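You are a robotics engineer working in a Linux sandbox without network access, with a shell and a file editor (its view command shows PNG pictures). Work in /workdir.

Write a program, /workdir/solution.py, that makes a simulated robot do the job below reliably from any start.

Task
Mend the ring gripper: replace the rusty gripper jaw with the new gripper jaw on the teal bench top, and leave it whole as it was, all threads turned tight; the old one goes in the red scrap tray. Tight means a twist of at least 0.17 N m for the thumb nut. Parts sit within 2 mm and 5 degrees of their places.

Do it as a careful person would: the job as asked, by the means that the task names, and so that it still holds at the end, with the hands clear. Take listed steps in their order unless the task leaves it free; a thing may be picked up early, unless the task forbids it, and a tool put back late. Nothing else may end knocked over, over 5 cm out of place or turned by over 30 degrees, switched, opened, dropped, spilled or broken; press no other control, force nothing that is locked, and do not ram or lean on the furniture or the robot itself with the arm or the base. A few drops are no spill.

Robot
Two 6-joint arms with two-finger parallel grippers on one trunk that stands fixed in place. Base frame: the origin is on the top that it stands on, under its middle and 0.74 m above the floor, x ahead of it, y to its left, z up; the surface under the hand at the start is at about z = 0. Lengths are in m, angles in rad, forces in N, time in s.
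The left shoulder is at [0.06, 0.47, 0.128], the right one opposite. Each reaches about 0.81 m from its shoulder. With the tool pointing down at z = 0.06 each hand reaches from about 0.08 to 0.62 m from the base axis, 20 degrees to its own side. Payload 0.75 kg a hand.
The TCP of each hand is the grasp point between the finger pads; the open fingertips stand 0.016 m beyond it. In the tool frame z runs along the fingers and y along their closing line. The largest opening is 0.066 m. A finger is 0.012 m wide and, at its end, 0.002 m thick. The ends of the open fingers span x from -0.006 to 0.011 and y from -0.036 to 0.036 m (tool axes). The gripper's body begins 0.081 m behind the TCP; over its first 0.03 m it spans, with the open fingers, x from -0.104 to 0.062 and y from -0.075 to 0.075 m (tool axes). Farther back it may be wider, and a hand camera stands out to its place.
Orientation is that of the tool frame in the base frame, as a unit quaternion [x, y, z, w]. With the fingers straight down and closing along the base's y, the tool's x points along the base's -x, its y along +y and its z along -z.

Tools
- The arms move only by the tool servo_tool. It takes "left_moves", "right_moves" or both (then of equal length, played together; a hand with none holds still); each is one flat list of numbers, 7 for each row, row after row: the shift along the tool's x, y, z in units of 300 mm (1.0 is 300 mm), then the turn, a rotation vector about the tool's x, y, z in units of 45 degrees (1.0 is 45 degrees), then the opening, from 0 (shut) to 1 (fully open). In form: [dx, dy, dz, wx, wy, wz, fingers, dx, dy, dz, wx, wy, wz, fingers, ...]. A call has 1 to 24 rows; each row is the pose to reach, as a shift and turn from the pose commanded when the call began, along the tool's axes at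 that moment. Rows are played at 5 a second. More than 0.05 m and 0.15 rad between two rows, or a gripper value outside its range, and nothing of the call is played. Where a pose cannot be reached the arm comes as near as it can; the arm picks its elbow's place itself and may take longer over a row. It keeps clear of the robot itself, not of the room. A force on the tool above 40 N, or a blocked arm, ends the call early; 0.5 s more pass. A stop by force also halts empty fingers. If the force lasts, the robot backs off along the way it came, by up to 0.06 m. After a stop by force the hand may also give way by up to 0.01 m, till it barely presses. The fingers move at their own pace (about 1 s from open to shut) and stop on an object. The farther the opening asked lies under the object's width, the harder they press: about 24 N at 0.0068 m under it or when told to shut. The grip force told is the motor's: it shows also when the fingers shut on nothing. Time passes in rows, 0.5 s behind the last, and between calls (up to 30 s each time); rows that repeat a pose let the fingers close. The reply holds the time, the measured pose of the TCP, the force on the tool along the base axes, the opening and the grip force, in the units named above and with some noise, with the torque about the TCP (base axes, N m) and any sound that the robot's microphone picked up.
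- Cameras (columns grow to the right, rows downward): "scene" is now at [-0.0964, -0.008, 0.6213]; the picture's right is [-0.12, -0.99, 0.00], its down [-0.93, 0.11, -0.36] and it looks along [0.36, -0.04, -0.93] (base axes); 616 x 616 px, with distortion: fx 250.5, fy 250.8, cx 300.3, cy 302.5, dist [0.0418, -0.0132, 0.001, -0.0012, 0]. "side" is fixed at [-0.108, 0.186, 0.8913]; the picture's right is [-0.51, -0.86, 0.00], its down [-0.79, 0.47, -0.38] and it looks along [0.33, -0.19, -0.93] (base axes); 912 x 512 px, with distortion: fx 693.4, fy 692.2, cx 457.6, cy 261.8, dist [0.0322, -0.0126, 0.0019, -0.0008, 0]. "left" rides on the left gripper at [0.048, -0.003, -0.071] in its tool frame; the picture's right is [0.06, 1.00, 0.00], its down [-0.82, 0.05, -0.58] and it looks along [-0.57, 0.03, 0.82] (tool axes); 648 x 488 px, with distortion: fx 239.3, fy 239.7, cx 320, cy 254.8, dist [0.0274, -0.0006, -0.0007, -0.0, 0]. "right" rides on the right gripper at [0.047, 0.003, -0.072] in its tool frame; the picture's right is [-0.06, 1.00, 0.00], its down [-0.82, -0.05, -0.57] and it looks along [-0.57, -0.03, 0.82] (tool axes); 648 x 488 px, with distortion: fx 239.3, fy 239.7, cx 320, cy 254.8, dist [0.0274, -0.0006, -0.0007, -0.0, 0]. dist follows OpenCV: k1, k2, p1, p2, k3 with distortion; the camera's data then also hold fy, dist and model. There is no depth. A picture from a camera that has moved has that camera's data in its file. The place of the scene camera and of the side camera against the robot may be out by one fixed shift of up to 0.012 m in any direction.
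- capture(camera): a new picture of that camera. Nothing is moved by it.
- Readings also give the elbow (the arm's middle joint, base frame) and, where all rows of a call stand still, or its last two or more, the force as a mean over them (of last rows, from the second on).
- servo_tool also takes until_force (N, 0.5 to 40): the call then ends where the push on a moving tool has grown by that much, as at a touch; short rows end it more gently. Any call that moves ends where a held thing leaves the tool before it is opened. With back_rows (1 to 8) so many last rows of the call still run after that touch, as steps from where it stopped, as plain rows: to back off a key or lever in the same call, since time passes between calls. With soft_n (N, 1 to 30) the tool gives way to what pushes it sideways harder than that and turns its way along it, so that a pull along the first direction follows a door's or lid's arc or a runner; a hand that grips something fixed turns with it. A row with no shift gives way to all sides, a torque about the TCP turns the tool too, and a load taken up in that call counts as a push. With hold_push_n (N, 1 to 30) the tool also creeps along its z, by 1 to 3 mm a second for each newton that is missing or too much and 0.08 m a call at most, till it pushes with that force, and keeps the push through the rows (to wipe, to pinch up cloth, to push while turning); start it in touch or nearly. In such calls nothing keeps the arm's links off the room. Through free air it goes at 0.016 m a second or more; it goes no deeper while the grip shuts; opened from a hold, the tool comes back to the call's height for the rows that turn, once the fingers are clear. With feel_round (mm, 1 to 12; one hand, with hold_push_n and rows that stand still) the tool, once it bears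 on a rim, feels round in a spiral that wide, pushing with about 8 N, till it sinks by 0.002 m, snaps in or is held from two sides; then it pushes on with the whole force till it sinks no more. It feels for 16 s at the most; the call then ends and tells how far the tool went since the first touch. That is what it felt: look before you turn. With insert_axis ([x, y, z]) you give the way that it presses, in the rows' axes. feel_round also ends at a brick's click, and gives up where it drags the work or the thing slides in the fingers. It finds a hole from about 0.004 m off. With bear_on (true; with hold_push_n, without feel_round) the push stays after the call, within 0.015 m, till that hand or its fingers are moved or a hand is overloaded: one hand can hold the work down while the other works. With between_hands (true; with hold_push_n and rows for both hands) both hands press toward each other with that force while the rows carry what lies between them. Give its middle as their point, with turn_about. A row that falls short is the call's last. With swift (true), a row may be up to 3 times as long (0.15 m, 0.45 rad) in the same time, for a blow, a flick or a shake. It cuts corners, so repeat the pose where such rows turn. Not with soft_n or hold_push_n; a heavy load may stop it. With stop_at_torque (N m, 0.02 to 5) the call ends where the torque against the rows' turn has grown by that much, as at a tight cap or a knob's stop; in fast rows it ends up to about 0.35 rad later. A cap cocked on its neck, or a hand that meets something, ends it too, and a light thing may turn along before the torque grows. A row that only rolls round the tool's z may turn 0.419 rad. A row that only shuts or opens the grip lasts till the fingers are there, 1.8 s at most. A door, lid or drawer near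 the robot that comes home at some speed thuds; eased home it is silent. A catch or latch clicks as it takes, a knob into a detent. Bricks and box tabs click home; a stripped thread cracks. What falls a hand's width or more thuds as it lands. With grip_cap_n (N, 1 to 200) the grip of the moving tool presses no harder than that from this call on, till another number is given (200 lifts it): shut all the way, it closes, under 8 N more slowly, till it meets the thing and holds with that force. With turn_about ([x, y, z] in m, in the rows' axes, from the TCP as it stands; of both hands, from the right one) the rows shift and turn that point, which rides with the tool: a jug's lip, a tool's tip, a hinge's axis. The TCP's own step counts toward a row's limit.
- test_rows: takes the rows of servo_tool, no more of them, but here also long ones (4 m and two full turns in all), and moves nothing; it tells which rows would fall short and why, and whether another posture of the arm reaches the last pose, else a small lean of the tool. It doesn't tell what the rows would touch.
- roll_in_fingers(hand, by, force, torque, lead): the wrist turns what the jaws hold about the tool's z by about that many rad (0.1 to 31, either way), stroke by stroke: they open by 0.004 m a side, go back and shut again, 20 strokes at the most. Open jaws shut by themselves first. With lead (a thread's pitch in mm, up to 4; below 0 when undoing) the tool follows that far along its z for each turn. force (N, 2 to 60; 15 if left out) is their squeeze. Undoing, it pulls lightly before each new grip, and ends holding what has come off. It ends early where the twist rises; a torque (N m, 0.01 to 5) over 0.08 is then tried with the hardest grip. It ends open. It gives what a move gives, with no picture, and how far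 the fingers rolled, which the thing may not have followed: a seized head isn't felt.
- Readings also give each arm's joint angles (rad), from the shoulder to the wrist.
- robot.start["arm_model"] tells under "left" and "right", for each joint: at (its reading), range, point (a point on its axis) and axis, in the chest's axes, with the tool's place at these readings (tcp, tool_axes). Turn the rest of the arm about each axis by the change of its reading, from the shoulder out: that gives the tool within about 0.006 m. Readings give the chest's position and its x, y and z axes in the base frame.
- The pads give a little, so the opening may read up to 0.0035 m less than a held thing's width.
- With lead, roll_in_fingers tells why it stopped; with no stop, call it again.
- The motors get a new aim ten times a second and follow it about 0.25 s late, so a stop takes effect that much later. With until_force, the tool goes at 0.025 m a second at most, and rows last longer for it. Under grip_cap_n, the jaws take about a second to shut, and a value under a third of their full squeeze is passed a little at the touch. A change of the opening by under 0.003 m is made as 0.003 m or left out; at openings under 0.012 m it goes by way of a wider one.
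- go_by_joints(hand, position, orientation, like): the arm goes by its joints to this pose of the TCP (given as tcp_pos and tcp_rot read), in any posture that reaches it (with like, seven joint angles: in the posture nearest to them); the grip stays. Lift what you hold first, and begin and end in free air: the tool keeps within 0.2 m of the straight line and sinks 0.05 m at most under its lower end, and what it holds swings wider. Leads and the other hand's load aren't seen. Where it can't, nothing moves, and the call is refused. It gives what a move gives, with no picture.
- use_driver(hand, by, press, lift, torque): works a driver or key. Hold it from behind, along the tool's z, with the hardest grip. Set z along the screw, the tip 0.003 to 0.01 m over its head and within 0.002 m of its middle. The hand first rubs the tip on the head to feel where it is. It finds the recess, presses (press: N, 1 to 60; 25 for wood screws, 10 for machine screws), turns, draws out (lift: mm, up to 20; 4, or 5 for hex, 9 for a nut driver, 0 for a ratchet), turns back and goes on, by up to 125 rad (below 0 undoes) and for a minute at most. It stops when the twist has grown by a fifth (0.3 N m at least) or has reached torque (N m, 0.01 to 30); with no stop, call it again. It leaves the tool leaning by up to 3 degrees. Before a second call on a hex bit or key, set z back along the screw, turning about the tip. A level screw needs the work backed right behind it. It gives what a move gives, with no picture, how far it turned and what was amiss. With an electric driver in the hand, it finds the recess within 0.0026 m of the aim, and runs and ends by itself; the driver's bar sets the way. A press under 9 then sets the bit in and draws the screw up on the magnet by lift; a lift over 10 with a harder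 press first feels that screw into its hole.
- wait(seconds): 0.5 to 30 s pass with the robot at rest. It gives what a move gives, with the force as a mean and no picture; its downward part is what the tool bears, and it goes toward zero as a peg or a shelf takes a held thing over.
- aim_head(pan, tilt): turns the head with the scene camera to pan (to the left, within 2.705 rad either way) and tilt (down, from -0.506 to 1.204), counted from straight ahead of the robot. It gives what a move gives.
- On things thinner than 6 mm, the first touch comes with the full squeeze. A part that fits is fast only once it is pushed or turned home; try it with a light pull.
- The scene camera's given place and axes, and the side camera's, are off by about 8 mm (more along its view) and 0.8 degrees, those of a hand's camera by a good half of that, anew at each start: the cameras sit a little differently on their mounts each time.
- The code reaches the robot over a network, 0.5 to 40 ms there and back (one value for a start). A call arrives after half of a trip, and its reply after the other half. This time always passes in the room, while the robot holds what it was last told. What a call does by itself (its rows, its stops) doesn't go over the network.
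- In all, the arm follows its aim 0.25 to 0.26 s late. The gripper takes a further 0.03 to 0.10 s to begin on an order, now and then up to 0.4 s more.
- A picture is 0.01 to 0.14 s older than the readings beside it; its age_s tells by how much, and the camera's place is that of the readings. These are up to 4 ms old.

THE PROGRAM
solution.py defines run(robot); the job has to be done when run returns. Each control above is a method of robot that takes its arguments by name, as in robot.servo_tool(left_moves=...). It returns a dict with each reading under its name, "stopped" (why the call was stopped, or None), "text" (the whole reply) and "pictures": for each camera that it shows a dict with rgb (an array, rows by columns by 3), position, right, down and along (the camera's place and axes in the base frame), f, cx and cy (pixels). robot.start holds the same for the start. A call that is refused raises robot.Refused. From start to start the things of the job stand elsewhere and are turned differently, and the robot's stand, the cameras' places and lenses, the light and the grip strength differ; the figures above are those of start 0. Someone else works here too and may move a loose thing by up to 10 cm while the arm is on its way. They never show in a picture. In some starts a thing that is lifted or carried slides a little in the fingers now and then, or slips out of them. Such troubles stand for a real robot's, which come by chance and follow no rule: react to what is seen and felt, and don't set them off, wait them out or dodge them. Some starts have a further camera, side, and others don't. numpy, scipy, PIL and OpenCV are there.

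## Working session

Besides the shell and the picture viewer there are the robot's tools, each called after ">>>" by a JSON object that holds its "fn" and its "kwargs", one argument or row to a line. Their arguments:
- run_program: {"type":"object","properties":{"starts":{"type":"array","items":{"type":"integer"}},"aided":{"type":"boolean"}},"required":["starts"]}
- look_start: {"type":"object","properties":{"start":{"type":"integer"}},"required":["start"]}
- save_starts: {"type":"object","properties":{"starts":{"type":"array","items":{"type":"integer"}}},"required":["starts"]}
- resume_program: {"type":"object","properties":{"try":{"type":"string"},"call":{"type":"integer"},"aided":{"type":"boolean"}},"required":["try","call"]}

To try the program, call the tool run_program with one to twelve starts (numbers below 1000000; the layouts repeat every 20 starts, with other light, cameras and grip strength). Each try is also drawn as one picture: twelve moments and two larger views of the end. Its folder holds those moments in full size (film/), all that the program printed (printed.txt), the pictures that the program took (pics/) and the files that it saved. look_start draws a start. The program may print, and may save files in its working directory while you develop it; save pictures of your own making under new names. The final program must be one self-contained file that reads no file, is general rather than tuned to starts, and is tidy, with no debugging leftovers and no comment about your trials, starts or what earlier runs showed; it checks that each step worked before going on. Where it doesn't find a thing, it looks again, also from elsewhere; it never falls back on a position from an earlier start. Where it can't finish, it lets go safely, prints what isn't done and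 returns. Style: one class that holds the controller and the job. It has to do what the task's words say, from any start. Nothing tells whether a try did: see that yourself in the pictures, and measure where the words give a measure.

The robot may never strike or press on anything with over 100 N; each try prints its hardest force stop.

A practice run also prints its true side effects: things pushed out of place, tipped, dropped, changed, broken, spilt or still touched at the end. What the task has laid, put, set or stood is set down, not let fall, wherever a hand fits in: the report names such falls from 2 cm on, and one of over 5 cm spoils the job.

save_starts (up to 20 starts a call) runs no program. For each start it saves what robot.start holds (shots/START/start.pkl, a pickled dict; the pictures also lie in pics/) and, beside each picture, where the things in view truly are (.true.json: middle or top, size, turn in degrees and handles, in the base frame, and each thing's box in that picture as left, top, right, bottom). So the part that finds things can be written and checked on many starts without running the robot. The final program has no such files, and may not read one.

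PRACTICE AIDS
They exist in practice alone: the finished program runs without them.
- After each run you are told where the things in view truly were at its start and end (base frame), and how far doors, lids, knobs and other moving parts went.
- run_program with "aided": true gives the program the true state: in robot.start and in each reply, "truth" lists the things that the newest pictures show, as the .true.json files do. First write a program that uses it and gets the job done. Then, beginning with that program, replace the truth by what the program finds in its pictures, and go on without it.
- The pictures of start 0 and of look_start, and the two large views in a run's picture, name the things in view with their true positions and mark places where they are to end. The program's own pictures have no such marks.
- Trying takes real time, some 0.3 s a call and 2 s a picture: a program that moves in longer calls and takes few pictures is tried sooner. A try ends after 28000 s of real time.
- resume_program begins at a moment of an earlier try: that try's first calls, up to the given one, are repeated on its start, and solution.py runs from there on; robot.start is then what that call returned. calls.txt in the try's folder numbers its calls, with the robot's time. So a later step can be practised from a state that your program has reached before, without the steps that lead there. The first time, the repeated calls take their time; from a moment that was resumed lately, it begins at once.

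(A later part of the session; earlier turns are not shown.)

```bash
cd /workdir && cat part2.py
```

```text
# ---- Shapes: edges to look for in pictures, and solids that hide them -------------------------
def circle(x, y, z, radius, count, dark=0):
    """Edge points as rows of place, direction and darker side (1 inside, -1 outside, 0 unknown)."""
    a = np.arange(count) * TURN / count
    zero = np.zeros(count)
    return np.c_[x + radius * np.cos(a), y + radius * np.sin(a), zero + z, -np.sin(a), np.cos(a), zero, zero + dark]


def line(start, end, count, dark=0):
    start, way = np.array(start, float), np.subtract(end, start)
    along = (np.arange(count)[:, None] + 0.5) / count
    return np.c_[start + way * along, np.tile(np.r_[way / norm(way), dark], (count, 1))]


def rectangle(x0, x1, y0, y1, z, pitch, margin):
    corners = np.array([(x0, y0, z), (x1, y0, z), (x1, y1, z), (x0, y1, z)], float)
    sides = []
    for start, end in zip(corners, np.roll(corners, -1, 0)):
        length = norm(end - start)
        trim = (end - start) * margin / length
        sides.append(line(start + trim, end - trim, max(2, round((length - 2 * margin) / pitch))))
    return np.vstack(sides)


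def box_edges(x0, x1, y0, y1, z0, z1):
    uprights = [line((x, y, z0 + 1), (x, y, z1 - 1), int((z1 - z0) / 1.5)) for x in (x0, x1) for y in (y0, y1)]
    return np.vstack([rectangle(x0, x1, y0, y1, z1, 0.9, 0.8)] + uprights)


def shape(edges, tubes=(), boxes=(), rounds=()):
    """Takes millimetres. A tube is x, y, z0, z1, outer and inner radius; a box is x0, x1, y0, y1, z0, z1.

    Tubes and boxes hide what lies behind them; rounds (x, y, z0, z1, radius) are cylinders seen by their outline.
    """
    edges = np.vstack(edges)
    edges[:, :3] *= MM
    corners = [circle(x, y, z, outer, 12)[:, :3] for x, y, z0, z1, outer, _ in tubes for z in (z0, z1)]
    corners += [list(itertools.product(box[:2], box[2:4], box[4:])) for box in boxes]
    return Record(edges=edges, tubes=np.reshape(tubes, (-1, 6)) * MM, boxes=np.reshape(boxes, (-1, 6)) * MM,
                  rounds=np.reshape(rounds, (-1, 5)) * MM, corners=np.vstack(corners or [edges[:, :3] / MM]) * MM)


def outline(form, eye):
    """The edges of a shape, with the outlines of its rounds as they look from eye."""
    edges = [form.edges]
    for x, y, z0, z1, radius in form.rounds:
        low, high = (circle(x, y, z, radius, int(12 + 1400 * radius)) for z in (z0, z1))
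        facing = ((eye - low[:, :3])[:, :2] * (low[:, :2] - (x, y))).sum(1) > 0
        edges += [high[facing != (eye[2] > z1)], low[facing != (eye[2] < z0)]]
        bearing, distance = np.arctan2(eye[1] - y, eye[0] - x), np.hypot(eye[0] - x, eye[1] - y)
        if distance > 1.5 * radius:
            for a in bearing + np.arccos(radius / distance) * np.array([-1, 1]):
                foot = np.array([x + radius * np.cos(a), y + radius * np.sin(a), 0])
                edges.append(line(foot + (0, 0, z0), foot + (0, 0, z1), int((z1 - z0) / (3 * MM)) + 1))
    return np.vstack(edges)


def hidden(points, eye, form, skin=0.25 * MM):
    """Which points a shape hides from eye; all in the shape's frame."""
    ray = eye - points
    ray[np.abs(ray) < 1e-9] = 1e-9
    covered = np.zeros(len(points), bool)
    for x, y, z0, z1, outer, inner in form.tubes:
        cuts = (np.array([[z0 + skin], [z1 - skin]]) - points[:, 2]) / ray[:, 2]
        enter, leave = np.maximum(cuts.min(0), 0), np.minimum(cuts.max(0), 1)
        start, way = points[:, :2] - (x, y), ray[:, :2]
        nearest = np.clip(-(start * way).sum(1) / (way * way).sum(1), enter, leave)
        radii = norm(start + way * np.array([nearest, enter, leave])[..., None], axis=2)
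        covered |= (leave > enter) & (radii[0] < outer - skin) & (radii.max(0) > inner + skin * (inner > 0))
    for box in form.boxes:
        cuts = (np.array([box[0::2] + skin, box[1::2] - skin])[:, None] - points) / ray
        covered |= np.minimum(cuts.max(0).min(1), 1) > np.maximum(cuts.min(0).max(1), 0)
    return covered


def distance_to(form, points):
    """How far points lie outside a shape's solids (bores count as filled); all in the shape's frame."""
    points = points[:, None]
    tubes, boxes = form.tubes, form.boxes
    aside = norm(points[..., :2] - tubes[:, :2], axis=2) - tubes[:, 4]
    above = np.maximum(points[..., 2] - tubes[:, 3], tubes[:, 2] - points[..., 2])
    beyond = np.concatenate([np.stack([aside, above, np.minimum(aside, 0)], 2),
                             np.maximum(points - boxes[:, 1::2], boxes[:, 0::2] - points)], 1)
    return (norm(np.maximum(beyond, 0), axis=2) + np.minimum(beyond.max(2), 0)).min(1)


def body_shape():
    studs = np.array(STUDS) / MM
    screws = itertools.product((-54.3, 54.3), (-68.4, 68.4))
    posts = [(x, y, *size) for x, y in studs for size in ((49.6, 60, 6), (60, 76.8, 3))]
    return shape([rectangle(-66.4, 66.4, -80.44, 80.44, 9.4, 4, 8), circle(0, 0, 49.6, 55.05, 70)]
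                 + [circle(x, y, 11.9, 5.15, 12, 1) for x, y in screws],
                 tubes=[(0, 0, 9.4, 49.6, 55.05, 0)] + [(*post, 0) for post in posts],
                 boxes=[(-66.4, 66.4, -80.44, 80.44, 0, 9.4)], rounds=posts)


def flange_shape(thickness, height, collar, bore):
    return shape([circle(0, 0, height, bore, 36), circle(0, 0, height, collar, 36)]
                 + [circle(x, y, thickness, 3.35, 24) for x, y in np.array(STUDS) / MM],
                 tubes=[(0, 0, 0, thickness, 55, bore), (0, 0, 0, height, collar, bore)],
                 rounds=[(0, 0, 0, thickness, 55)])


def nut_shape():
    return shape([circle(0, 0, 34, 2.9, 12, 1), circle(0, 0, 34, 10.67, 28), circle(0, 0, 1.5, 2.9, 12, 1)],
                 tubes=[(0, 0, 22.2, 34, 10.7, 0), (0, 0, 1.5, 22.2, 6.5, 0), (0, 0, 0, 2, 6.5, 3.6)],
                 rounds=[(0, 0, 22.2, 33, 10.87), (0, 0, 0, 22.2, 6.55)])


def jaw_shape():
    blocks = [(-16.5, 16.5, -7, 7, 0, 17.7), (-16.5, -9.5, -5, 5, 17.7, 39.8), (-16.5, -11.5, -4, 4, 39.8, 48)]
    return shape([box_edges(*block) for block in blocks] + [rectangle(-16.5, 16.5, -7, 7, 0, 1.2, 0.8)], boxes=blocks)


def tray_shape():
    walls = [(-65, -61, -50, 50), (61, 65, -50, 50), (-65, 65, -50, -46), (-65, 65, 46, 50)]
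    return shape([rectangle(-65, 65, -50, 50, z, 3, 6) for z in (0, 30)], boxes=[(*wall, 0, 30) for wall in walls])


def centre_of(form, pose):
    return placed(pose, (form.corners.min(0) + form.corners.max(0)) / 2)


def grounded(form, pose):
    """The pose shifted so that the shape lies on the bench, with its middle over the origin."""
    return frame(-np.r_[centre_of(form, pose)[:2], placed(pose, form.corners)[:, 2].min()]) @ pose


def grips(x, height, ahead, yaws, width, opening):
    """Holds on an upright part that put its point x this far along the tool's x; millimetres and degrees."""
    return [Record(pose=pointing_down((x * MM, 0, height * MM), yaw * DEG) @ frame((-ahead * MM, 0, 0)),
                   width=width * MM, slack=3 * MM, opening=opening * MM, rank=0) for yaw in yaws]


def pinches(point, yaws, leans, width, sideways=0):
    """Holds with the finger tips at a point of a fallen part; the less they lean against it, the better they rank."""
    return [Record(pose=pointing_down(np.array(point) * MM, yaw * DEG) @ frame(turn=(sideways * DEG, 0, 0))
                   @ frame(turn=(0, lean * DEG, 0)) @ frame((-4 * MM, 0, -9 * MM)),
                   width=width * MM, slack=3 * MM, opening=(width + 10) * MM, rank=abs(lean) + 2 * abs(sideways))
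            for yaw in yaws for lean in leans]


def snatches(form, pose):
    """Holds from any side that take no heed of how a part lies; it may swivel as the fingers shut."""
    holds = []
    for yaw, lean in itertools.product(range(0, 360, 30), (0, 25, -25, 45, -45)):
        tool = pointing_down(centre_of(form, pose), yaw * DEG) @ frame(turn=(0, lean * DEG, 0)) @ frame((-4 * MM, 0, -9 * MM))
        span = 2 * np.abs(placed(inv(tool) @ pose, form.corners)[:, 1]).max()
        holds.append(Record(pose=inv(pose) @ tool, width=span / 2 + 6 * MM, slack=span / 2 - 3 * MM, opening=span + 8 * MM,
                            rank=SNATCH))
    return [hold for hold in holds if hold.opening < FULL_OPENING]


def rests(form, turns, step=360):
    """For each way in which a shape can lie, given as a rotation vector, its poses at every step of yaw."""
    return [[grounded(form, frame(turn=(0, 0, yaw * DEG)) @ frame(turn=np.radians(turn))) for yaw in range(0, 360, step)]
            for turn in turns]


def tolerances(aside, up, tilt, yaw):
    return np.r_[aside * MM, aside * MM, up * MM, tilt * DEG, tilt * DEG, yaw * DEG]


def thing(name, what, tint, seat=None):
    """Its state is 'home' in its seat, 'threaded' part way, 'held' in a hand, 'loose' at its pose, or 'lost'."""
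    return Record(name=name, kind=what, tint=tint, seat=seat, state='lost' if seat is None else 'home',
                  pose=None, hold=None, gripped=None, held=None, seen=True, fallen=False, misses=0, decoys=[])


BODY, TRAY_SHAPE, NUT_SHAPE, JAW_SHAPE = body_shape(), tray_shape(), nut_shape(), jaw_shape()
MAST_FOOT = shape([circle(0, 0, 35, 52.5, 40)], tubes=[(0, 0, 0, 35, 52.5, 0), (0, 0, 35, 95, 41, 0)])
MAST_POLE = shape([circle(0, 0, 0, 21, 4)], tubes=[(0, 0, z, z + 100, 21, 0) for z in range(0, 500, 100)])
SHOULDER = shape([circle(0, 0, 0, 115, 4)], tubes=[(0, 0, 0, 30, 115, 0), (0, 0, 30, 170, 75, 0)])
MAST = [(MAST_FOOT, SAME), (MAST_POLE, frame((-0.008, 0, 0.09), (0, -0.24, 0)))]
LEAFLET = shape([line((0, -210, 0), (0, 210, 0), 2)], boxes=[(0, 30, y, y + 110, 0, 300) for y in range(-220, 220, 110)])
LEAFLET_LEAN = 27 * DEG
WALL = shape([line((0, -700, 0), (0, 700, 0), 2)], boxes=[(0, 300, -700, 700, 0, 900)])


def flange_kind(form, height, width, opening, catches):
    leaning = [turn for tilt in (9, 20) for turn in circle(0, 0, 0, tilt, 8)[:, :3]]
    return Record(form=form, area=(20, 200), rests=rests(form, [(0, 0, 0)] + leaning), holes=True,
                  floors=np.array([0, 62, 77]) * MM, tilts=[0], space=80 * MM, pinches=[],
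                  grips=grips(0, height, 3, (270, 30, 150), width, opening),
                  catches=np.array(catches) * MM, tolerance=tolerances(0.5, 1.2, 0.8, 0.5))


# The kinds of things. area: how large its colour looks (cm2); floors: the heights at which it may come to lie;
# tilts: at which it can be laid down; space: the free radius it needs on the bench; catches: the heights over
# its seat at which it sticks unless it is lined up within its tolerance.
TRAY = Record(form=TRAY_SHAPE, area=(30, 400), rests=rests(TRAY_SHAPE, [(0, 0, 0)], 8), holes=False, floors=[0])
RING = flange_kind(flange_shape(4, 20, 26, 22.45), 22, 50.6, 66, (19, 11.8))
COVER = flange_kind(flange_shape(5, 24, 22, 18.35), 23, 43, 60, (16.8,))
NUT = Record(form=NUT_SHAPE, area=(0.5, 20), holes=False, floors=np.array([0, 8, 73]) * MM,
             rests=rests(NUT_SHAPE, [(0, 0, 0), (0, 180, 0)]) + rests(NUT_SHAPE, [(0, 79, 0), (0, 90, 0)], 12),
             tilts=np.radians([0, 88, 180]), space=45 * MM, grips=grips(0, 29, 1, range(0, 360, 30), 20.8, 36),
             pinches=pinches((0, 0, 27), range(0, 360, 30), (45, -45, 90, -90, 135, -135, 180), 20.8)
             + pinches((0, 0, 17), range(0, 360, 30), (0,), 33.5, 90) + pinches((0, 0, 17), range(0, 360, 30), (0,), 33.5, -90),
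             catches=(8.8 * MM,), tolerance=tolerances(0.7, 1.2, 1.2, 20))
JAW = Record(form=JAW_SHAPE, area=(0.6, 20), holes=False, floors=np.array([0, 8, 43, 50, 60]) * MM,
             rests=rests(JAW_SHAPE, [(0, 0, 0), (90, 0, 0), (-90, 0, 0), (0, 90, 0), (0, -90, 0), (0, 133, 0)], 12),
             tilts=np.radians([0, 90]), space=50 * MM, grips=grips(-2.5, 24, 4, (180, 0), 13.2, 28),
             pinches=pinches((-2.5, 0, 10), (0, 180), (45, -45, 90, -90, 135, -135), 13.2)
             + pinches((0, 0, 10), (90, 270), (1, 45, -45, 90, -90), 32.4),
             catches=(7.6 * MM,), tolerance=tolerances(0.45, 1.2, 1, 0.7))


# ---- Pictures -------------------------------------------------------------------------------
def make_view(picture):
    pose = np.eye(4)
    pose[:3] = np.c_[picture['right'], picture['down'], picture['along'], picture['position']]
    rgb = np.asarray(picture['rgb'], np.uint8)
    return Record(rgb=rgb, tone=cv2.GaussianBlur(np.sqrt(rgb.astype(np.float32) + 4), (0, 0), 0.5),
                  pose=frame(pose[:3, 3], turn_of(pose)), dist=np.array(picture.get('dist', np.zeros(5))),
                  matrix=np.array([[picture['f'], 0, picture['cx']],
                                   [0, picture.get('fy', picture['f']), picture['cy']], [0, 0, 1]]),
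                  blind=np.zeros(rgb.shape[:2], bool), tool=SAME, opening=0.0, slopes=None, colours=None)


def pixels(view, points):
    seen = placed(inv(view.pose), points)
    x, y = np.moveaxis(seen[..., :2] / np.maximum(seen[..., 2:], 1e-3), -1, 0)
    r2 = np.minimum(x * x + y * y, 5)
    k1, k2, p1, p2, k3 = view.dist
    radial = 1 + r2 * (k1 + r2 * (k2 + r2 * k3))
    bent = np.stack([x * radial + 2 * p1 * x * y + p2 * (r2 + 2 * x * x),
                     y * radial + 2 * p2 * x * y + p1 * (r2 + 2 * y * y)], -1)
    return bent * view.matrix.diagonal()[:2] + view.matrix[:2, 2]


def on_level(view, spots, height):
    """Where the rays through these pixels meet a level plane."""
    flat = cv2.undistortPoints(np.array(spots, float).reshape(-1, 1, 2), view.matrix, view.dist).reshape(-1, 2)
    rays = np.c_[flat, np.ones(len(flat))] @ view.pose[:3, :3].T
    return view.pose[:3, 3] + rays * (height - view.pose[2, 3]) / np.minimum(rays[:, 2:], -1e-3)


def in_sight(view, points, margin=3):
    """Which points the picture takes in; the fingers cannot hide what lies between them."""
    spots, (height, width) = pixels(view, points), view.blind.shape
    inside = ((spots >= margin) & (spots < (width - margin, height - margin))).all(-1)
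    between = np.abs(placed(inv(view.tool), points)[..., 1]) < view.opening / 2 - 1 * MM
    inside[inside] = ~view.blind[spots[inside, 1].astype(int), spots[inside, 0].astype(int)] | between[inside]
    return inside


def shown(view, mask, points):
    """Which points are in sight at pixels of the mask."""
    spots, seen = pixels(view, points), in_sight(view, points)
    seen[seen] = mask[spots[seen, 1].round().astype(int), spots[seen, 0].round().astype(int)]
    return seen


def tinted(view, tint):
    """The pixels of a colour; the teal of the bench sets the picture's colour balance and brightness."""
    if view.colours is None:
        red, green, blue = np.moveaxis(cv2.blur(view.rgb, (3, 3)).astype(np.float32) + 8, -1, 0)
        view.colours = np.stack([np.log(red / green), np.log(green / blue), green], -1)
        bench = view.colours[(view.colours[..., 0] < -0.18) & (np.abs(view.colours[..., 1]) < 0.25)]
        usual = np.median(bench, 0) if len(bench) > 3000 else (-0.36, 0, 130)
        view.colours = (view.colours - (usual[0] + 0.38, usual[1] + 0.04, 0)) / (1, 1, usual[2])
    low, high = np.transpose(TINTS[tint])
    return ((view.colours > low) & (view.colours < high)).all(-1) & ~view.blind


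def covered(view, solids, grow=0):
    """The pixels that the convex outlines of [(shape, pose)] cover."""
    mask = np.zeros(view.blind.shape, np.uint8)
    for form, pose in solids:
        corners = placed(pose, form.corners)
        corners = corners[placed(inv(view.pose), corners)[:, 2] > 0.02]
        if len(corners) > 2:
            cv2.fillConvexPoly(mask, cv2.convexHull(pixels(view, corners).round().astype(np.int32)), 1)
    return cv2.dilate(mask, np.ones((2 * grow + 1, 2 * grow + 1), np.uint8)) > 0


def patches(view, mask, area, height):
    """Places, at this height, of the mask's patches with an area in the given range (cm2); thin fringes come last."""
    square = np.ones((3, 3), np.uint8)
    mask = cv2.morphologyEx(mask.astype(np.uint8), cv2.MORPH_CLOSE, square)
    count, labels, stats, centres = cv2.connectedComponentsWithStats(mask)
    if count < 2:
        return []
    places, sizes = on_level(view, centres[1:], height), stats[1:, cv2.CC_STAT_AREA]
    cores = np.bincount(labels[cv2.erode(mask, square) > 0], minlength=count)[1:] + sizes / 20
    scale = (100 * placed(inv(view.pose), places)[:, 2] / view.matrix[0, 0]) ** 2
    within = (sizes * scale > area[0]) & (sizes * scale < area[1]) & (sizes > 8)
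    within &= (places[:, 0] > -0.1) & (places[:, 0] < 0.6) & (np.abs(places[:, 1]) < 0.5)
    return list(places[within][np.argsort(-(cores * scale)[within])])


def visible_edges(view, parts, pose, blockers=()):
    """Edge points of rigidly joined parts [(shape, pose within the whole)] that the view should show."""
    eye, rows = view.pose[:3, 3], []
    for form, within in parts:
        where = pose @ within
        edges = outline(form, placed(inv(where), eye))
        rows.append(np.c_[placed(where, edges[:, :3]), edges[:, 3:6] @ where[:3, :3].T, edges[:, 6]])
    rows = np.vstack(rows)
    rows = rows[in_sight(view, rows[:, :3])]
    for form, where in [(form, pose @ within) for form, within in parts] + list(blockers):
        back = inv(where)
        rows = rows[~hidden(placed(back, rows[:, :3]), placed(back, eye), form)]
    rows = rows[np.unique(pixels(view, rows[:, :3]) // 2.2 @ (1, 1000), return_index=True)[1]]
    spots = pixels(view, rows[:, :3])
    along = pixels(view, rows[:, :3] + 1e-4 * rows[:, 3:6]) - spots
    across = along[:, ::-1] * (-1, 1) / np.maximum(norm(along, axis=1, keepdims=True), 1e-9)
    return Record(points=rows[:, :3], spots=spots, across=across, dark=rows[:, 6])


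def find_edges(view, edges, reach):
    """How far across each expected edge the picture's edge lies, and whether there is one."""
    steps = np.arange(-reach - 1, reach + 1.01, 0.5)
    along = edges.across[:, None, ::-1] * (-1, 1)
    rays = edges.spots[:, None] + steps[:, None] * edges.across[:, None]
    profile = sum(cv2.remap(view.tone, (rays + side * along).astype(np.float32), None, cv2.INTER_LINEAR,
                            borderMode=cv2.BORDER_REPLICATE) for side in (-1, 0, 1)) / 3
    change = profile[:, 2:] - profile[:, :-2]
    strength = norm(change, axis=2)
    middle, steps = strength[:, 1:-1], steps[2:-2]
    peak = (middle >= strength[:, :-2]) & (middle > strength[:, 2:]) & (middle > 0.25)
    peak &= change[:, 1:-1].sum(2) * edges.dark[:, None] >= 0
    score = peak * np.minimum(middle, 1.2) * np.exp(-(steps / reach) ** 2)
    best, row = score.argmax(1), np.arange(len(score))
    before, top, after = strength[row, best], strength[row, best + 1], strength[row, best + 2]
    offset = steps[best] + 0.25 * (before - after) / np.minimum(before - 2 * top + after, -1e-6)
    found = score.max(1) > 0
    return np.where(found, offset, 0), found


def fit_pose(view, parts, guess, doubt, blockers=(), reaches=(5, 3, 2, 2), start=None):
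    """Pose of rigidly joined parts that best explains the picture's edges, given a guess and its covariance."""
    pose = guess if start is None else start
    for reach in reaches:
        edges = visible_edges(view, parts, pose, blockers)
        if len(edges.points) < 8:
            return Record(pose=guess, doubt=doubt, share=0.0, count=0)
        offset, found = find_edges(view, edges, reach)
        pull = np.stack([((pixels(view, edges.points + 1e-5 * axis) - edges.spots) * edges.across).sum(1)
                         for axis in np.eye(3)], 1) / 1e-5
        slope = np.c_[pull, np.cross(edges.points - pose[:3, 3], pull)]
        drift, step = gap(guess, pose), np.zeros(6)
        for scale in (reach / 2, reach / 3, reach / 5, reach / 5):
            weight = found / (1 + ((offset - slope @ step) / scale) ** 2) / 0.7 ** 2
            knowledge = slope.T @ (slope * weight[:, None]) + inv(doubt)
            step = np.linalg.solve(knowledge, slope.T @ (weight * offset) - inv(doubt) @ drift)
        pose = nudged(pose, step)
    matched = found & (np.abs(offset - slope @ step) < np.maximum(0.8, 0.3 * MM * norm(pull, axis=1)))
    return Record(pose=pose, doubt=inv(knowledge), share=matched.mean(), count=int(matched.sum()))


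def best_shift(view, edges, reach, border=60):
    """The shift in pixels, within reach, that lays the expected edges best on the picture's, and its score."""
    if view.slopes is None:
        smooth = cv2.GaussianBlur(view.tone, (0, 0), 0.9)
        gx, gy = (cv2.Sobel(smooth, -1, *order) / 8 * ~view.blind[..., None] for order in ((1, 0), (0, 1)))
        view.slopes = [np.pad(np.clip(norm(c * gx + s * gy, axis=2) - norm(c * gy - s * gx, axis=2), 0, 0.5), border)
                       for c, s in circle(0, 0, 0, 1, 24)[:12, :2].astype(np.float32)]
    score = np.zeros((2 * reach + 1, 2 * reach + 1), np.float32)
    ways = np.round(np.arctan2(edges.across[:, 1], edges.across[:, 0]) / (15 * DEG)).astype(int) % 12
    for (u, v), way in zip(edges.spots.round().astype(int) + border - reach, ways):
        score += view.slopes[way][v:v + 2 * reach + 1, u:u + 2 * reach + 1]
    best = np.unravel_index(score.argmax(), score.shape)
    return np.array(best[::-1]) - reach, score.max() / (len(edges.spots) + 20)


def slid_onto(view, edges, shift):
    """The level move that shifts the edges by so many pixels."""
    middle = edges.spots.mean(0)
    here, there = on_level(view, [middle, middle + shift], edges.points[:, 2].mean())
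    return frame(there - here)


def best_fit(view, parts, guesses, doubt, blockers, reach, keep=4):
    """Slides each guess sideways by up to reach pixels onto the picture's edges, and fits the most promising."""
    starts = []
    for guess in guesses:
        edges = visible_edges(view, parts, guess, blockers)
        if len(edges.points) >= 12:
            shift, score = best_shift(view, edges, reach)
            starts.append((score, slid_onto(view, edges, shift) @ guess))
    starts.sort(key=lambda start: -start[0])
    fits = [fit_pose(view, parts, start, doubt, blockers) for _, start in starts[:keep]]
    return max(fits, key=merit, default=NO_FIT)


def search_widely(view, parts, guess, doubt, blockers):
    """Fits a large, upright thing that may be centimetres and some degrees away from the guess."""
    fits = []
    for start in (guess @ standing(0, 0, 0, yaw) for yaw in np.radians([0, -5, 5])):
        edges = visible_edges(view, parts, start, blockers)
        if len(edges.points) > 60:
            start = slid_onto(view, edges, best_shift(view, edges, 55)[0]) @ start
            fits.append(fit_pose(view, parts, guess, doubt, blockers, (12, 9, 6, 4, 3, 2, 2), start))
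    return max(fits, key=merit, default=NO_FIT)


def match_holes(view, form, fit, doubt, blockers, span):
    """A flange's outline tells nothing of its yaw: looks for its holes this far to either side."""
    others = [fit_pose(view, [(form, SAME)], fit.pose @ standing(0, 0, 0, yaw), doubt, blockers, (4, 2, 2))
              for yaw in np.arange(-span, span, 2.5 * DEG)]
    return better(fit, max(others, key=merit), 0.04)


def merit(fit):
    return fit.share * fit.count / (fit.count + 20)


def better(fit, rival, margin):
    return rival if merit(rival) > merit(fit) + margin else fit


def finger_corners(opening, side):
    return (FINGER + (0, opening / 2, 0)) * (1, side, 1)


def finger_shape(opening):
    edges = []
    for side in (1, -1):
        near, far, top, inner = finger_corners(opening, side) / MM
        edges += [line(near + 0.1 * (top - near), near + 0.75 * (top - near), 14, -side),
                  line(near + 0.2 * (far - near), near + 0.8 * (far - near), 5, side),
                  line(far + 0.05 * (inner - far), inner, 16, side)]
    return shape(edges)


def mask_fingers(view, tool, opening):
    """Marks the part of a hand camera's picture that the fingers may cover."""
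    mask = np.zeros(view.blind.shape, np.uint8)
    for side in (1, -1):
        near, far, top, inner = pixels(view, placed(tool, finger_corners(opening, side)))
        shoulder = near + 0.62 * (top - near)
        beyond = (side * 900, -25)
        polygon = [near, shoulder, shoulder + beyond, shoulder + (side * 900, 600), far + 4 * (inner - far), far]
        cv2.fillPoly(mask, [np.round(polygon).astype(np.int32)], 1)
    view.blind, view.tool, view.opening = cv2.dilate(mask, np.ones((7, 7), np.uint8)) > 0, tool, opening


def find_mast(view):
    """Pose of the mast's foot, by its outline against the bench."""
    bench = Record(**vars(view))
    bench.tone = cv2.GaussianBlur(np.dstack([2 * tinted(view, 'teal')] * 3).astype(np.float32), (0, 0), 0.7)
    bench.slopes = None
    fit = best_fit(bench, [(MAST_FOOT, SAME)], [SAME], spread((0.01, 0.01, 0.002), 0.1 * DEG), MAST[1:], 12)
    return standing(*fit.pose[:2, 3]) if fit.share > 0.6 else SAME


def find_leaflet(view, known):
    """Pose of the leaflet's foot line: the nearest long, straight border between the bench and paper."""
    xs, ys = np.arange(0.1, 0.7, 2.5 * MM), np.arange(-0.5, 0.5, 5 * MM)
    grid = np.stack(np.broadcast_arrays(xs[None], ys[:, None], 0.0), -1)
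    bench, unknown = shown(view, tinted(view, 'teal'), grid), shown(view, known, grid)
    paper = shown(view, tinted(view, 'steel'), grid) & ~unknown
    border = grid[:, :-34][(bench | unknown)[:, :-34] & ~bench[:, 1:-33] & paper[:, 2:-32] & ~paper[:, :-34]
                           & ~np.any([bench[:, i:i - 34] for i in range(2, 34)], 0)]
    lines = []
    for yaw in np.radians(np.arange(-45, 46)):
        ahead, along, _ = placed(standing(0, 0, 0, -yaw), border).T
        for distance in np.arange(0.1, 0.7, 4 * MM):
            on_line = np.sort(along[np.abs(ahead - distance) < 5 * MM])
            if len(on_line) > 25:
                lines.append((len(on_line), distance, yaw, on_line[1], on_line[-2]))
    if not lines:
        return None
    nearest = min(one[1] for one in lines)
    _, distance, yaw, low, high = max(one for one in lines if one[1] < nearest + 0.03)
    return standing(0, 0, 0, yaw) @ frame((distance, (low + high) / 2, 0), (0, LEAFLET_LEAN, 0))
```

```bash
cd /workdir && cat runs/029_start107/cks.txt && cat runs/029_start107/printed.txt | head -30 && grep -n "tighten\|roll -0.40\|< False\|< True" runs/029_start107/trace.txt | awk '/> tighten/{c++} c>=1' | sed 's/  */ /g' | cut -c1-130 | head -70
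```

```text
0 find the ring gripper
11 take off the thumb nut 1
96 take off the thumb nut 2
186 take off the thumb nut 3
276 take off the guard ring
307 take off the jaw cover
342 find the rusty jaw
345 put the rusty jaw in the tray
389 fit the new jaw
442 fit the jaw cover
499 fit the guard ring
596 screw on the thumb nut 1
848 screw on the thumb nut 2
4861 screw on the thumb nut 3
4983 check the ring gripper
4985 get the hands clear
Trying to fit the jaw cover: the jaw cover slipped out of the fingers
Trying to fit the guard ring: the guard ring slipped out of the fingers (injected)
Trying to screw on the thumb nut 1: the thumb nut 1 slipped out of the fingers (injected)
Trying to screw on the thumb nut 1: the thumb nut 1 slipped out of the fingers
Trying to screw on the thumb nut 2: the thumb nut 2 slipped out of the fingers (injected)
Trying to screw on the thumb nut 2: the thumb nut 2 is still on its thread
Trying to screw on the thumb nut 2: the thumb nut 2 does not get tight
Trying to screw on the thumb nut 2: the thumb nut 2 does not get tight
Trying to screw on the thumb nut 2: the thumb nut 2 does not get tight
Trying to screw on the thumb nut 2: the thumb nut 2 does not get tight
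Trying to screw on the thumb nut 2: the thumb nut 2 does not get tight
Trying to screw on the thumb nut 2: the thumb nut 2 does not get tight
Trying to screw on the thumb nut 2: the thumb nut 2 does not get tight
Trying to screw on the thumb nut 2: the thumb nut 2 does not get tight
Trying to screw on the thumb nut 2: the thumb nut 2 does not get tight
The ring gripper is mended.
663: 801 998.3 > tighten thumb nut 1 5.149
664: 807 1003.6 roll -0.40 tq 0.14 w 0.0213 tool [ 1.3 -2.8 35.1]
665: 813 1008.8 roll -0.40 tq 0.08 w 0.0213 tool [ 1.1 -2.4 35.7]
666: 821 1015.6 roll -0.40 tq 0.12 w 0.0213 tool [ 1.5 -3.6 34.3]
667: 828 1021.8 roll -0.40 tq 0.2 w 0.0213 tool [ 1.2 -2.6 35.3]
668: 833 1026.4 roll -0.40 tq 0.14 w 0.0211 tool [ 1.5 -3.4 36.4]
669: 839 1031.8 roll -0.40 tq 0.15 w 0.0211 tool [ 1.1 -1.9 33.1]
670: 841 1033.9 < True 
675: 845 1037.3 < True 0.74/53
680: 848 1041.5 < True 1.00/74
722: 887 1094.0 < False 
743: 943 1185.2 > tighten thumb nut 2 4.974
744: 949 1191.0 roll -0.40 tq 0.07 w 0.0213 tool [ 0.1 -4.1 35.9]
745: 954 1195.4 roll -0.40 tq 0.12 w 0.0213 tool [ 0.1 -2.7 35.7]
746: 960 1200.6 roll -0.40 tq 0.09 w 0.0213 tool [ 0. -2.3 35.2]
747: 968 1207.3 roll -0.40 tq 0.05 w 0.0213 tool [ 0.2 -3.3 34.4]
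748: 975 1213.2 roll -0.40 tq 0.06 w 0.0213 tool [-0.1 -2.5 33.3]
749: 981 1218.8 roll -0.40 tq 0.07 w 0.0211 tool [ 0.1 -3.6 36.9]
750: 983 1220.7 < False 
752: 990 1228.8 > tighten thumb nut 2 4.974
753: 996 1234.8 roll -0.40 tq 0.09 w 0.0213 tool [ 0.1 -1.8 35.7]
754:1004 1241.7 roll -0.40 tq 0.06 w 0.0213 tool [ 0.2 -2.2 33.6]
755:1009 1246.3 roll -0.40 tq 0.08 w 0.0213 tool [ 0.4 -2.8 34. ]
756:1014 1250.8 roll -0.40 tq 0.11 w 0.0213 tool [ 0.5 -3.8 34.1]
757:1019 1255.3 roll -0.40 tq 0.09 w 0.0213 tool [ 0.3 -3.9 35.1]
758:1026 1261.2 roll -0.40 tq 0.03 w 0.0213 tool [ 0. -2. 35.4]
759:1028 1263.1 < False 
761:1036 1271.4 > tighten thumb nut 2 4.974
762:1042 1277.5 roll -0.40 tq 0.06 w 0.0211 tool [ 0.1 -3.7 35. ]
763:1049 1283.5 roll -0.40 tq 0.11 w 0.0213 tool [ 0.2 -2.5 35.2]
764:1055 1288.9 roll -0.40 tq 0.1 w 0.0213 tool [ 0.3 -4.4 35.5]
765:1061 1294.1 roll -0.40 tq 0.06 w 0.0213 tool [ 0. -3.3 35.8]
766:1067 1299.6 roll -0.40 tq 0.06 w 0.0211 tool [ 0.2 -3. 36.1]
767:1073 1304.8 roll -0.40 tq 0.06 w 0.0213 tool [-0. -2.8 36.5]
768:1075 1306.7 < False 
770:1081 1313.5 > tighten thumb nut 2 4.974
771:1085 1318.2 roll -0.40 tq 0.07 w 0.0211 tool [ 0.2 -4.2 35. ]
772:1091 1323.6 roll -0.40 tq 0.08 w 0.0213 tool [ 0. -2.1 35.3]
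773:1097 1328.8 roll -0.40 tq 0.07 w 0.0213 tool [ 0.3 -3.6 36.3]
774:1103 1334.0 roll -0.40 tq 0.06 w 0.0213 tool [ 0.4 -3.3 36.6]
775:1108 1338.5 roll -0.40 tq 0.07 w 0.0213 tool [ 0.1 -2.9 37.3]
776:1114 1343.8 roll -0.40 tq 0.13 w 0.0211 tool [ 0.1 -3. 34.7]
777:1116 1345.7 < False 
779:1122 1352.6 > tighten thumb nut 2 4.974
780:1129 1359.4 roll -0.40 tq 0.09 w 0.0213 tool [ 0.2 -4.8 34.7]
781:1136 1365.4 roll -0.40 tq 0.08 w 0.0211 tool [-0.3 -1.3 35. ]
782:1143 1371.9 roll -0.40 tq 0.09 w 0.0211 tool [-0.2 -4.7 35.8]
783:1149 1377.1 roll -0.40 tq 0.04 w 0.0213 tool [-0. -2.5 36. ]
784:1155 1382.5 roll -0.40 tq 0.08 w 0.0213 tool [ 0.3 -2.8 35.6]
785:1161 1387.7 roll -0.40 tq 0.06 w 0.0213 tool [ 0.2 -3.2 36. ]
786:1163 1389.5 < False 
788:1169 1396.3 > tighten thumb nut 2 4.974
789:1173 1400.9 roll -0.40 tq 0.09 w 0.0213 tool [ 0.2 -4.5 34.7]
790:1179 1406.2 roll -0.40 tq 0.12 w 0.0213 tool [ 0.2 -1.9 36.2]
791:1185 1411.4 roll -0.40 tq 0.09 w 0.0213 tool [ 0.1 -1.9 35. ]
792:1191 1416.8 roll -0.40 tq 0.1 w 0.0213 tool [ 0.2 -3.8 36.3]
793:1197 1422.3 roll -0.40 tq 0.07 w 0.0213 tool [-0.1 -2.9 34.6]
794:1205 1428.9 roll -0.40 tq 0.04 w 0.0213 tool [ 0.4 -2.6 35.3]
795:1207 1430.8 < False 
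797:1213 1437.8 > tighten thumb nut 2 4.974
798:1217 1442.4 roll -0.40 tq 0.07 w 0.0213 tool [ 0.2 -3.5 35.8]
799:1225 1449.1 roll -0.40 tq 0.06 w 0.0213 tool [ 0.1 -3. 34.5]
800:1231 1454.3 roll -0.40 tq 0.08 w 0.0213 tool [ 0.2 -3.3 35.1]
801:1237 1459.5 roll -0.40 tq 0.06 w 0.0213 tool [ 0. -1.6 35.5]
802:1246 1466.9 roll -0.40 tq 0.09 w 0.0213 tool [ 0. -4. 35.8]
803:1254 1473.8 roll -0.40 tq 0.05 w 0.0213 tool [ 0.4 -4. 36.1]
804:1256 1475.6 < False 
806:1262 1482.7 > tighten thumb nut 2 4.974
807:1269 1489.5 roll -0.40 tq 0.1 w 0.0213 tool [-0.1 -2.6 34.7]
808:1275 1494.9 roll -0.40 tq 0.05 w 0.0213 tool [ 0.2 -3.2 34.7]
```

```bash
cd /workdir; cat dev.py
```

```text
"""Development helpers (logging proxy, kinematics)."""
import numpy as np, pickle, time
from scipy.spatial.transform import Rotation as Rot

class Log:
    def __init__(s, robot):
        s._r = robot; s.start = robot.start; s.Refused = robot.Refused
        s.f = open('log.pkl', 'wb'); s.n = 0; s.note = None
        pickle.dump(('start', {}, robot.start, None), s.f)
    def mark(s, kind, data):
        pickle.dump(('mark', kind, data, None), s.f); s.f.flush()
    def __getattr__(s, name):
        fn = getattr(s._r, name)
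        def call(**kw):
            r = fn(**kw); s.n += 1
            pickle.dump((name, kw, r, s.note), s.f); s.f.flush()
            return r
        return call

def load(path):
    out = []
    with open(path + '/log.pkl', 'rb') as f:
        while True:
            try: out.append(pickle.load(f))
            except EOFError: return out

IDX = [0, 1, 3, 4, 5, 6]
class Kin:
    def __init__(s, start, h):
        m = start['arm_model'][h]
        s.q0 = np.array(m['at'])[IDX]; s.pt = np.array(m['point'])[IDX] + start['chest position']
        s.ax = np.array(m['axis'])[IDX]; s.ax /= np.linalg.norm(s.ax, axis=1)[:, None]
        s.T0 = np.eye(4); s.T0[:3, :3] = Rot.from_matrix(np.array(m['tool_axes']).T).as_matrix(); s.T0[:3, 3] = np.array(m['tcp']) + start['chest position']
    def fk(s, q, jac=False):
        T = np.eye(4); A = []; P = []
        for i in range(6):
            A.append(T[:3, :3] @ s.ax[i]); P.append(T[:3, :3] @ s.pt[i] + T[:3, 3])
            E = np.eye(4); E[:3, :3] = Rot.from_rotvec(s.ax[i] * (q[i] - s.q0[i])).as_matrix(); E[:3, 3] = s.pt[i] - E[:3, :3] @ s.pt[i]
            T = T @ E
        T = T @ s.T0
        if not jac: return T
        A = np.array(A)
        return T, np.vstack([np.cross(A, T[:3, 3] - np.array(P)).T, A.T])
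    def ik(s, T, q):
        q = np.array(q, float)
        for _ in range(50):
            F, J = s.fk(q, True)
            e = np.r_[T[:3, 3] - F[:3, 3], Rot.from_matrix(T[:3, :3] @ F[:3, :3].T).as_rotvec()]
            d = np.linalg.solve(J.T @ J + 1e-6 * np.eye(6), J.T @ e)
            q += d * min(1, 0.3 / max(1e-9, np.abs(d).max()))
            if np.abs(d).max() < 1e-7: break
        return q

def pose(r, h):
    T = np.eye(4); T[:3, :3] = Rot.from_quat(r[h + '_tcp_rot']).as_matrix(); T[:3, 3] = r[h + '_tcp_pos']; return T
def down(p, yaw, pitch=0.0):
    T = np.eye(4); T[:3, 3] = p
    T[:3, :3] = Rot.from_euler('z', yaw).as_matrix() @ Rot.from_euler('y', -pitch).as_matrix() @ np.diag([-1., 1, -1]); return T

class Drv:
    def __init__(s, robot):
        s.r = Log(robot); s.last = robot.start; s.grip = {'left': 1., 'right': 1.}
        s.kin = {h: Kin(robot.start, h) for h in s.grip}
        s.cmd = {h: pose(robot.start, h) for h in s.grip}
    def q(s, h): return np.array(s.last[h + '_joint angles'])[IDX]
    def rows(s, h, Ts, **kw):
        rows = []
        for T in Ts:
            D = np.linalg.inv(s.cmd[h]) @ T
            rows += list(D[:3, 3] / 0.3) + list(Rot.from_matrix(D[:3, :3]).as_rotvec() / (np.pi / 4)) + [s.grip[h]]
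        s.cmd[h] = Ts[-1]; s.r.note = (h, Ts[-1])
        s.last = s.r.servo_tool(**{h + '_moves': [float(x) for x in rows]}, **kw)
        return s.last
    def move(s, h, T, step=0.03, hold=0, **kw):
        C = s.cmd[h]; d = T[:3, 3] - C[:3, 3]; w = Rot.from_matrix(T[:3, :3] @ C[:3, :3].T).as_rotvec()
        n = int(max(1, np.ceil(np.linalg.norm(d) / step), np.ceil(np.linalg.norm(w) / 0.12)))
        Ts = []
        for i in range(1, n + 1):
            X = np.eye(4); X[:3, 3] = C[:3, 3] + d * i / n; X[:3, :3] = Rot.from_rotvec(w * i / n).as_matrix() @ C[:3, :3]; Ts.append(X)
        Ts += [Ts[-1]] * hold
        for i in range(0, len(Ts), 24): r = s.rows(h, Ts[i:i + 24], **kw)
        return r
```

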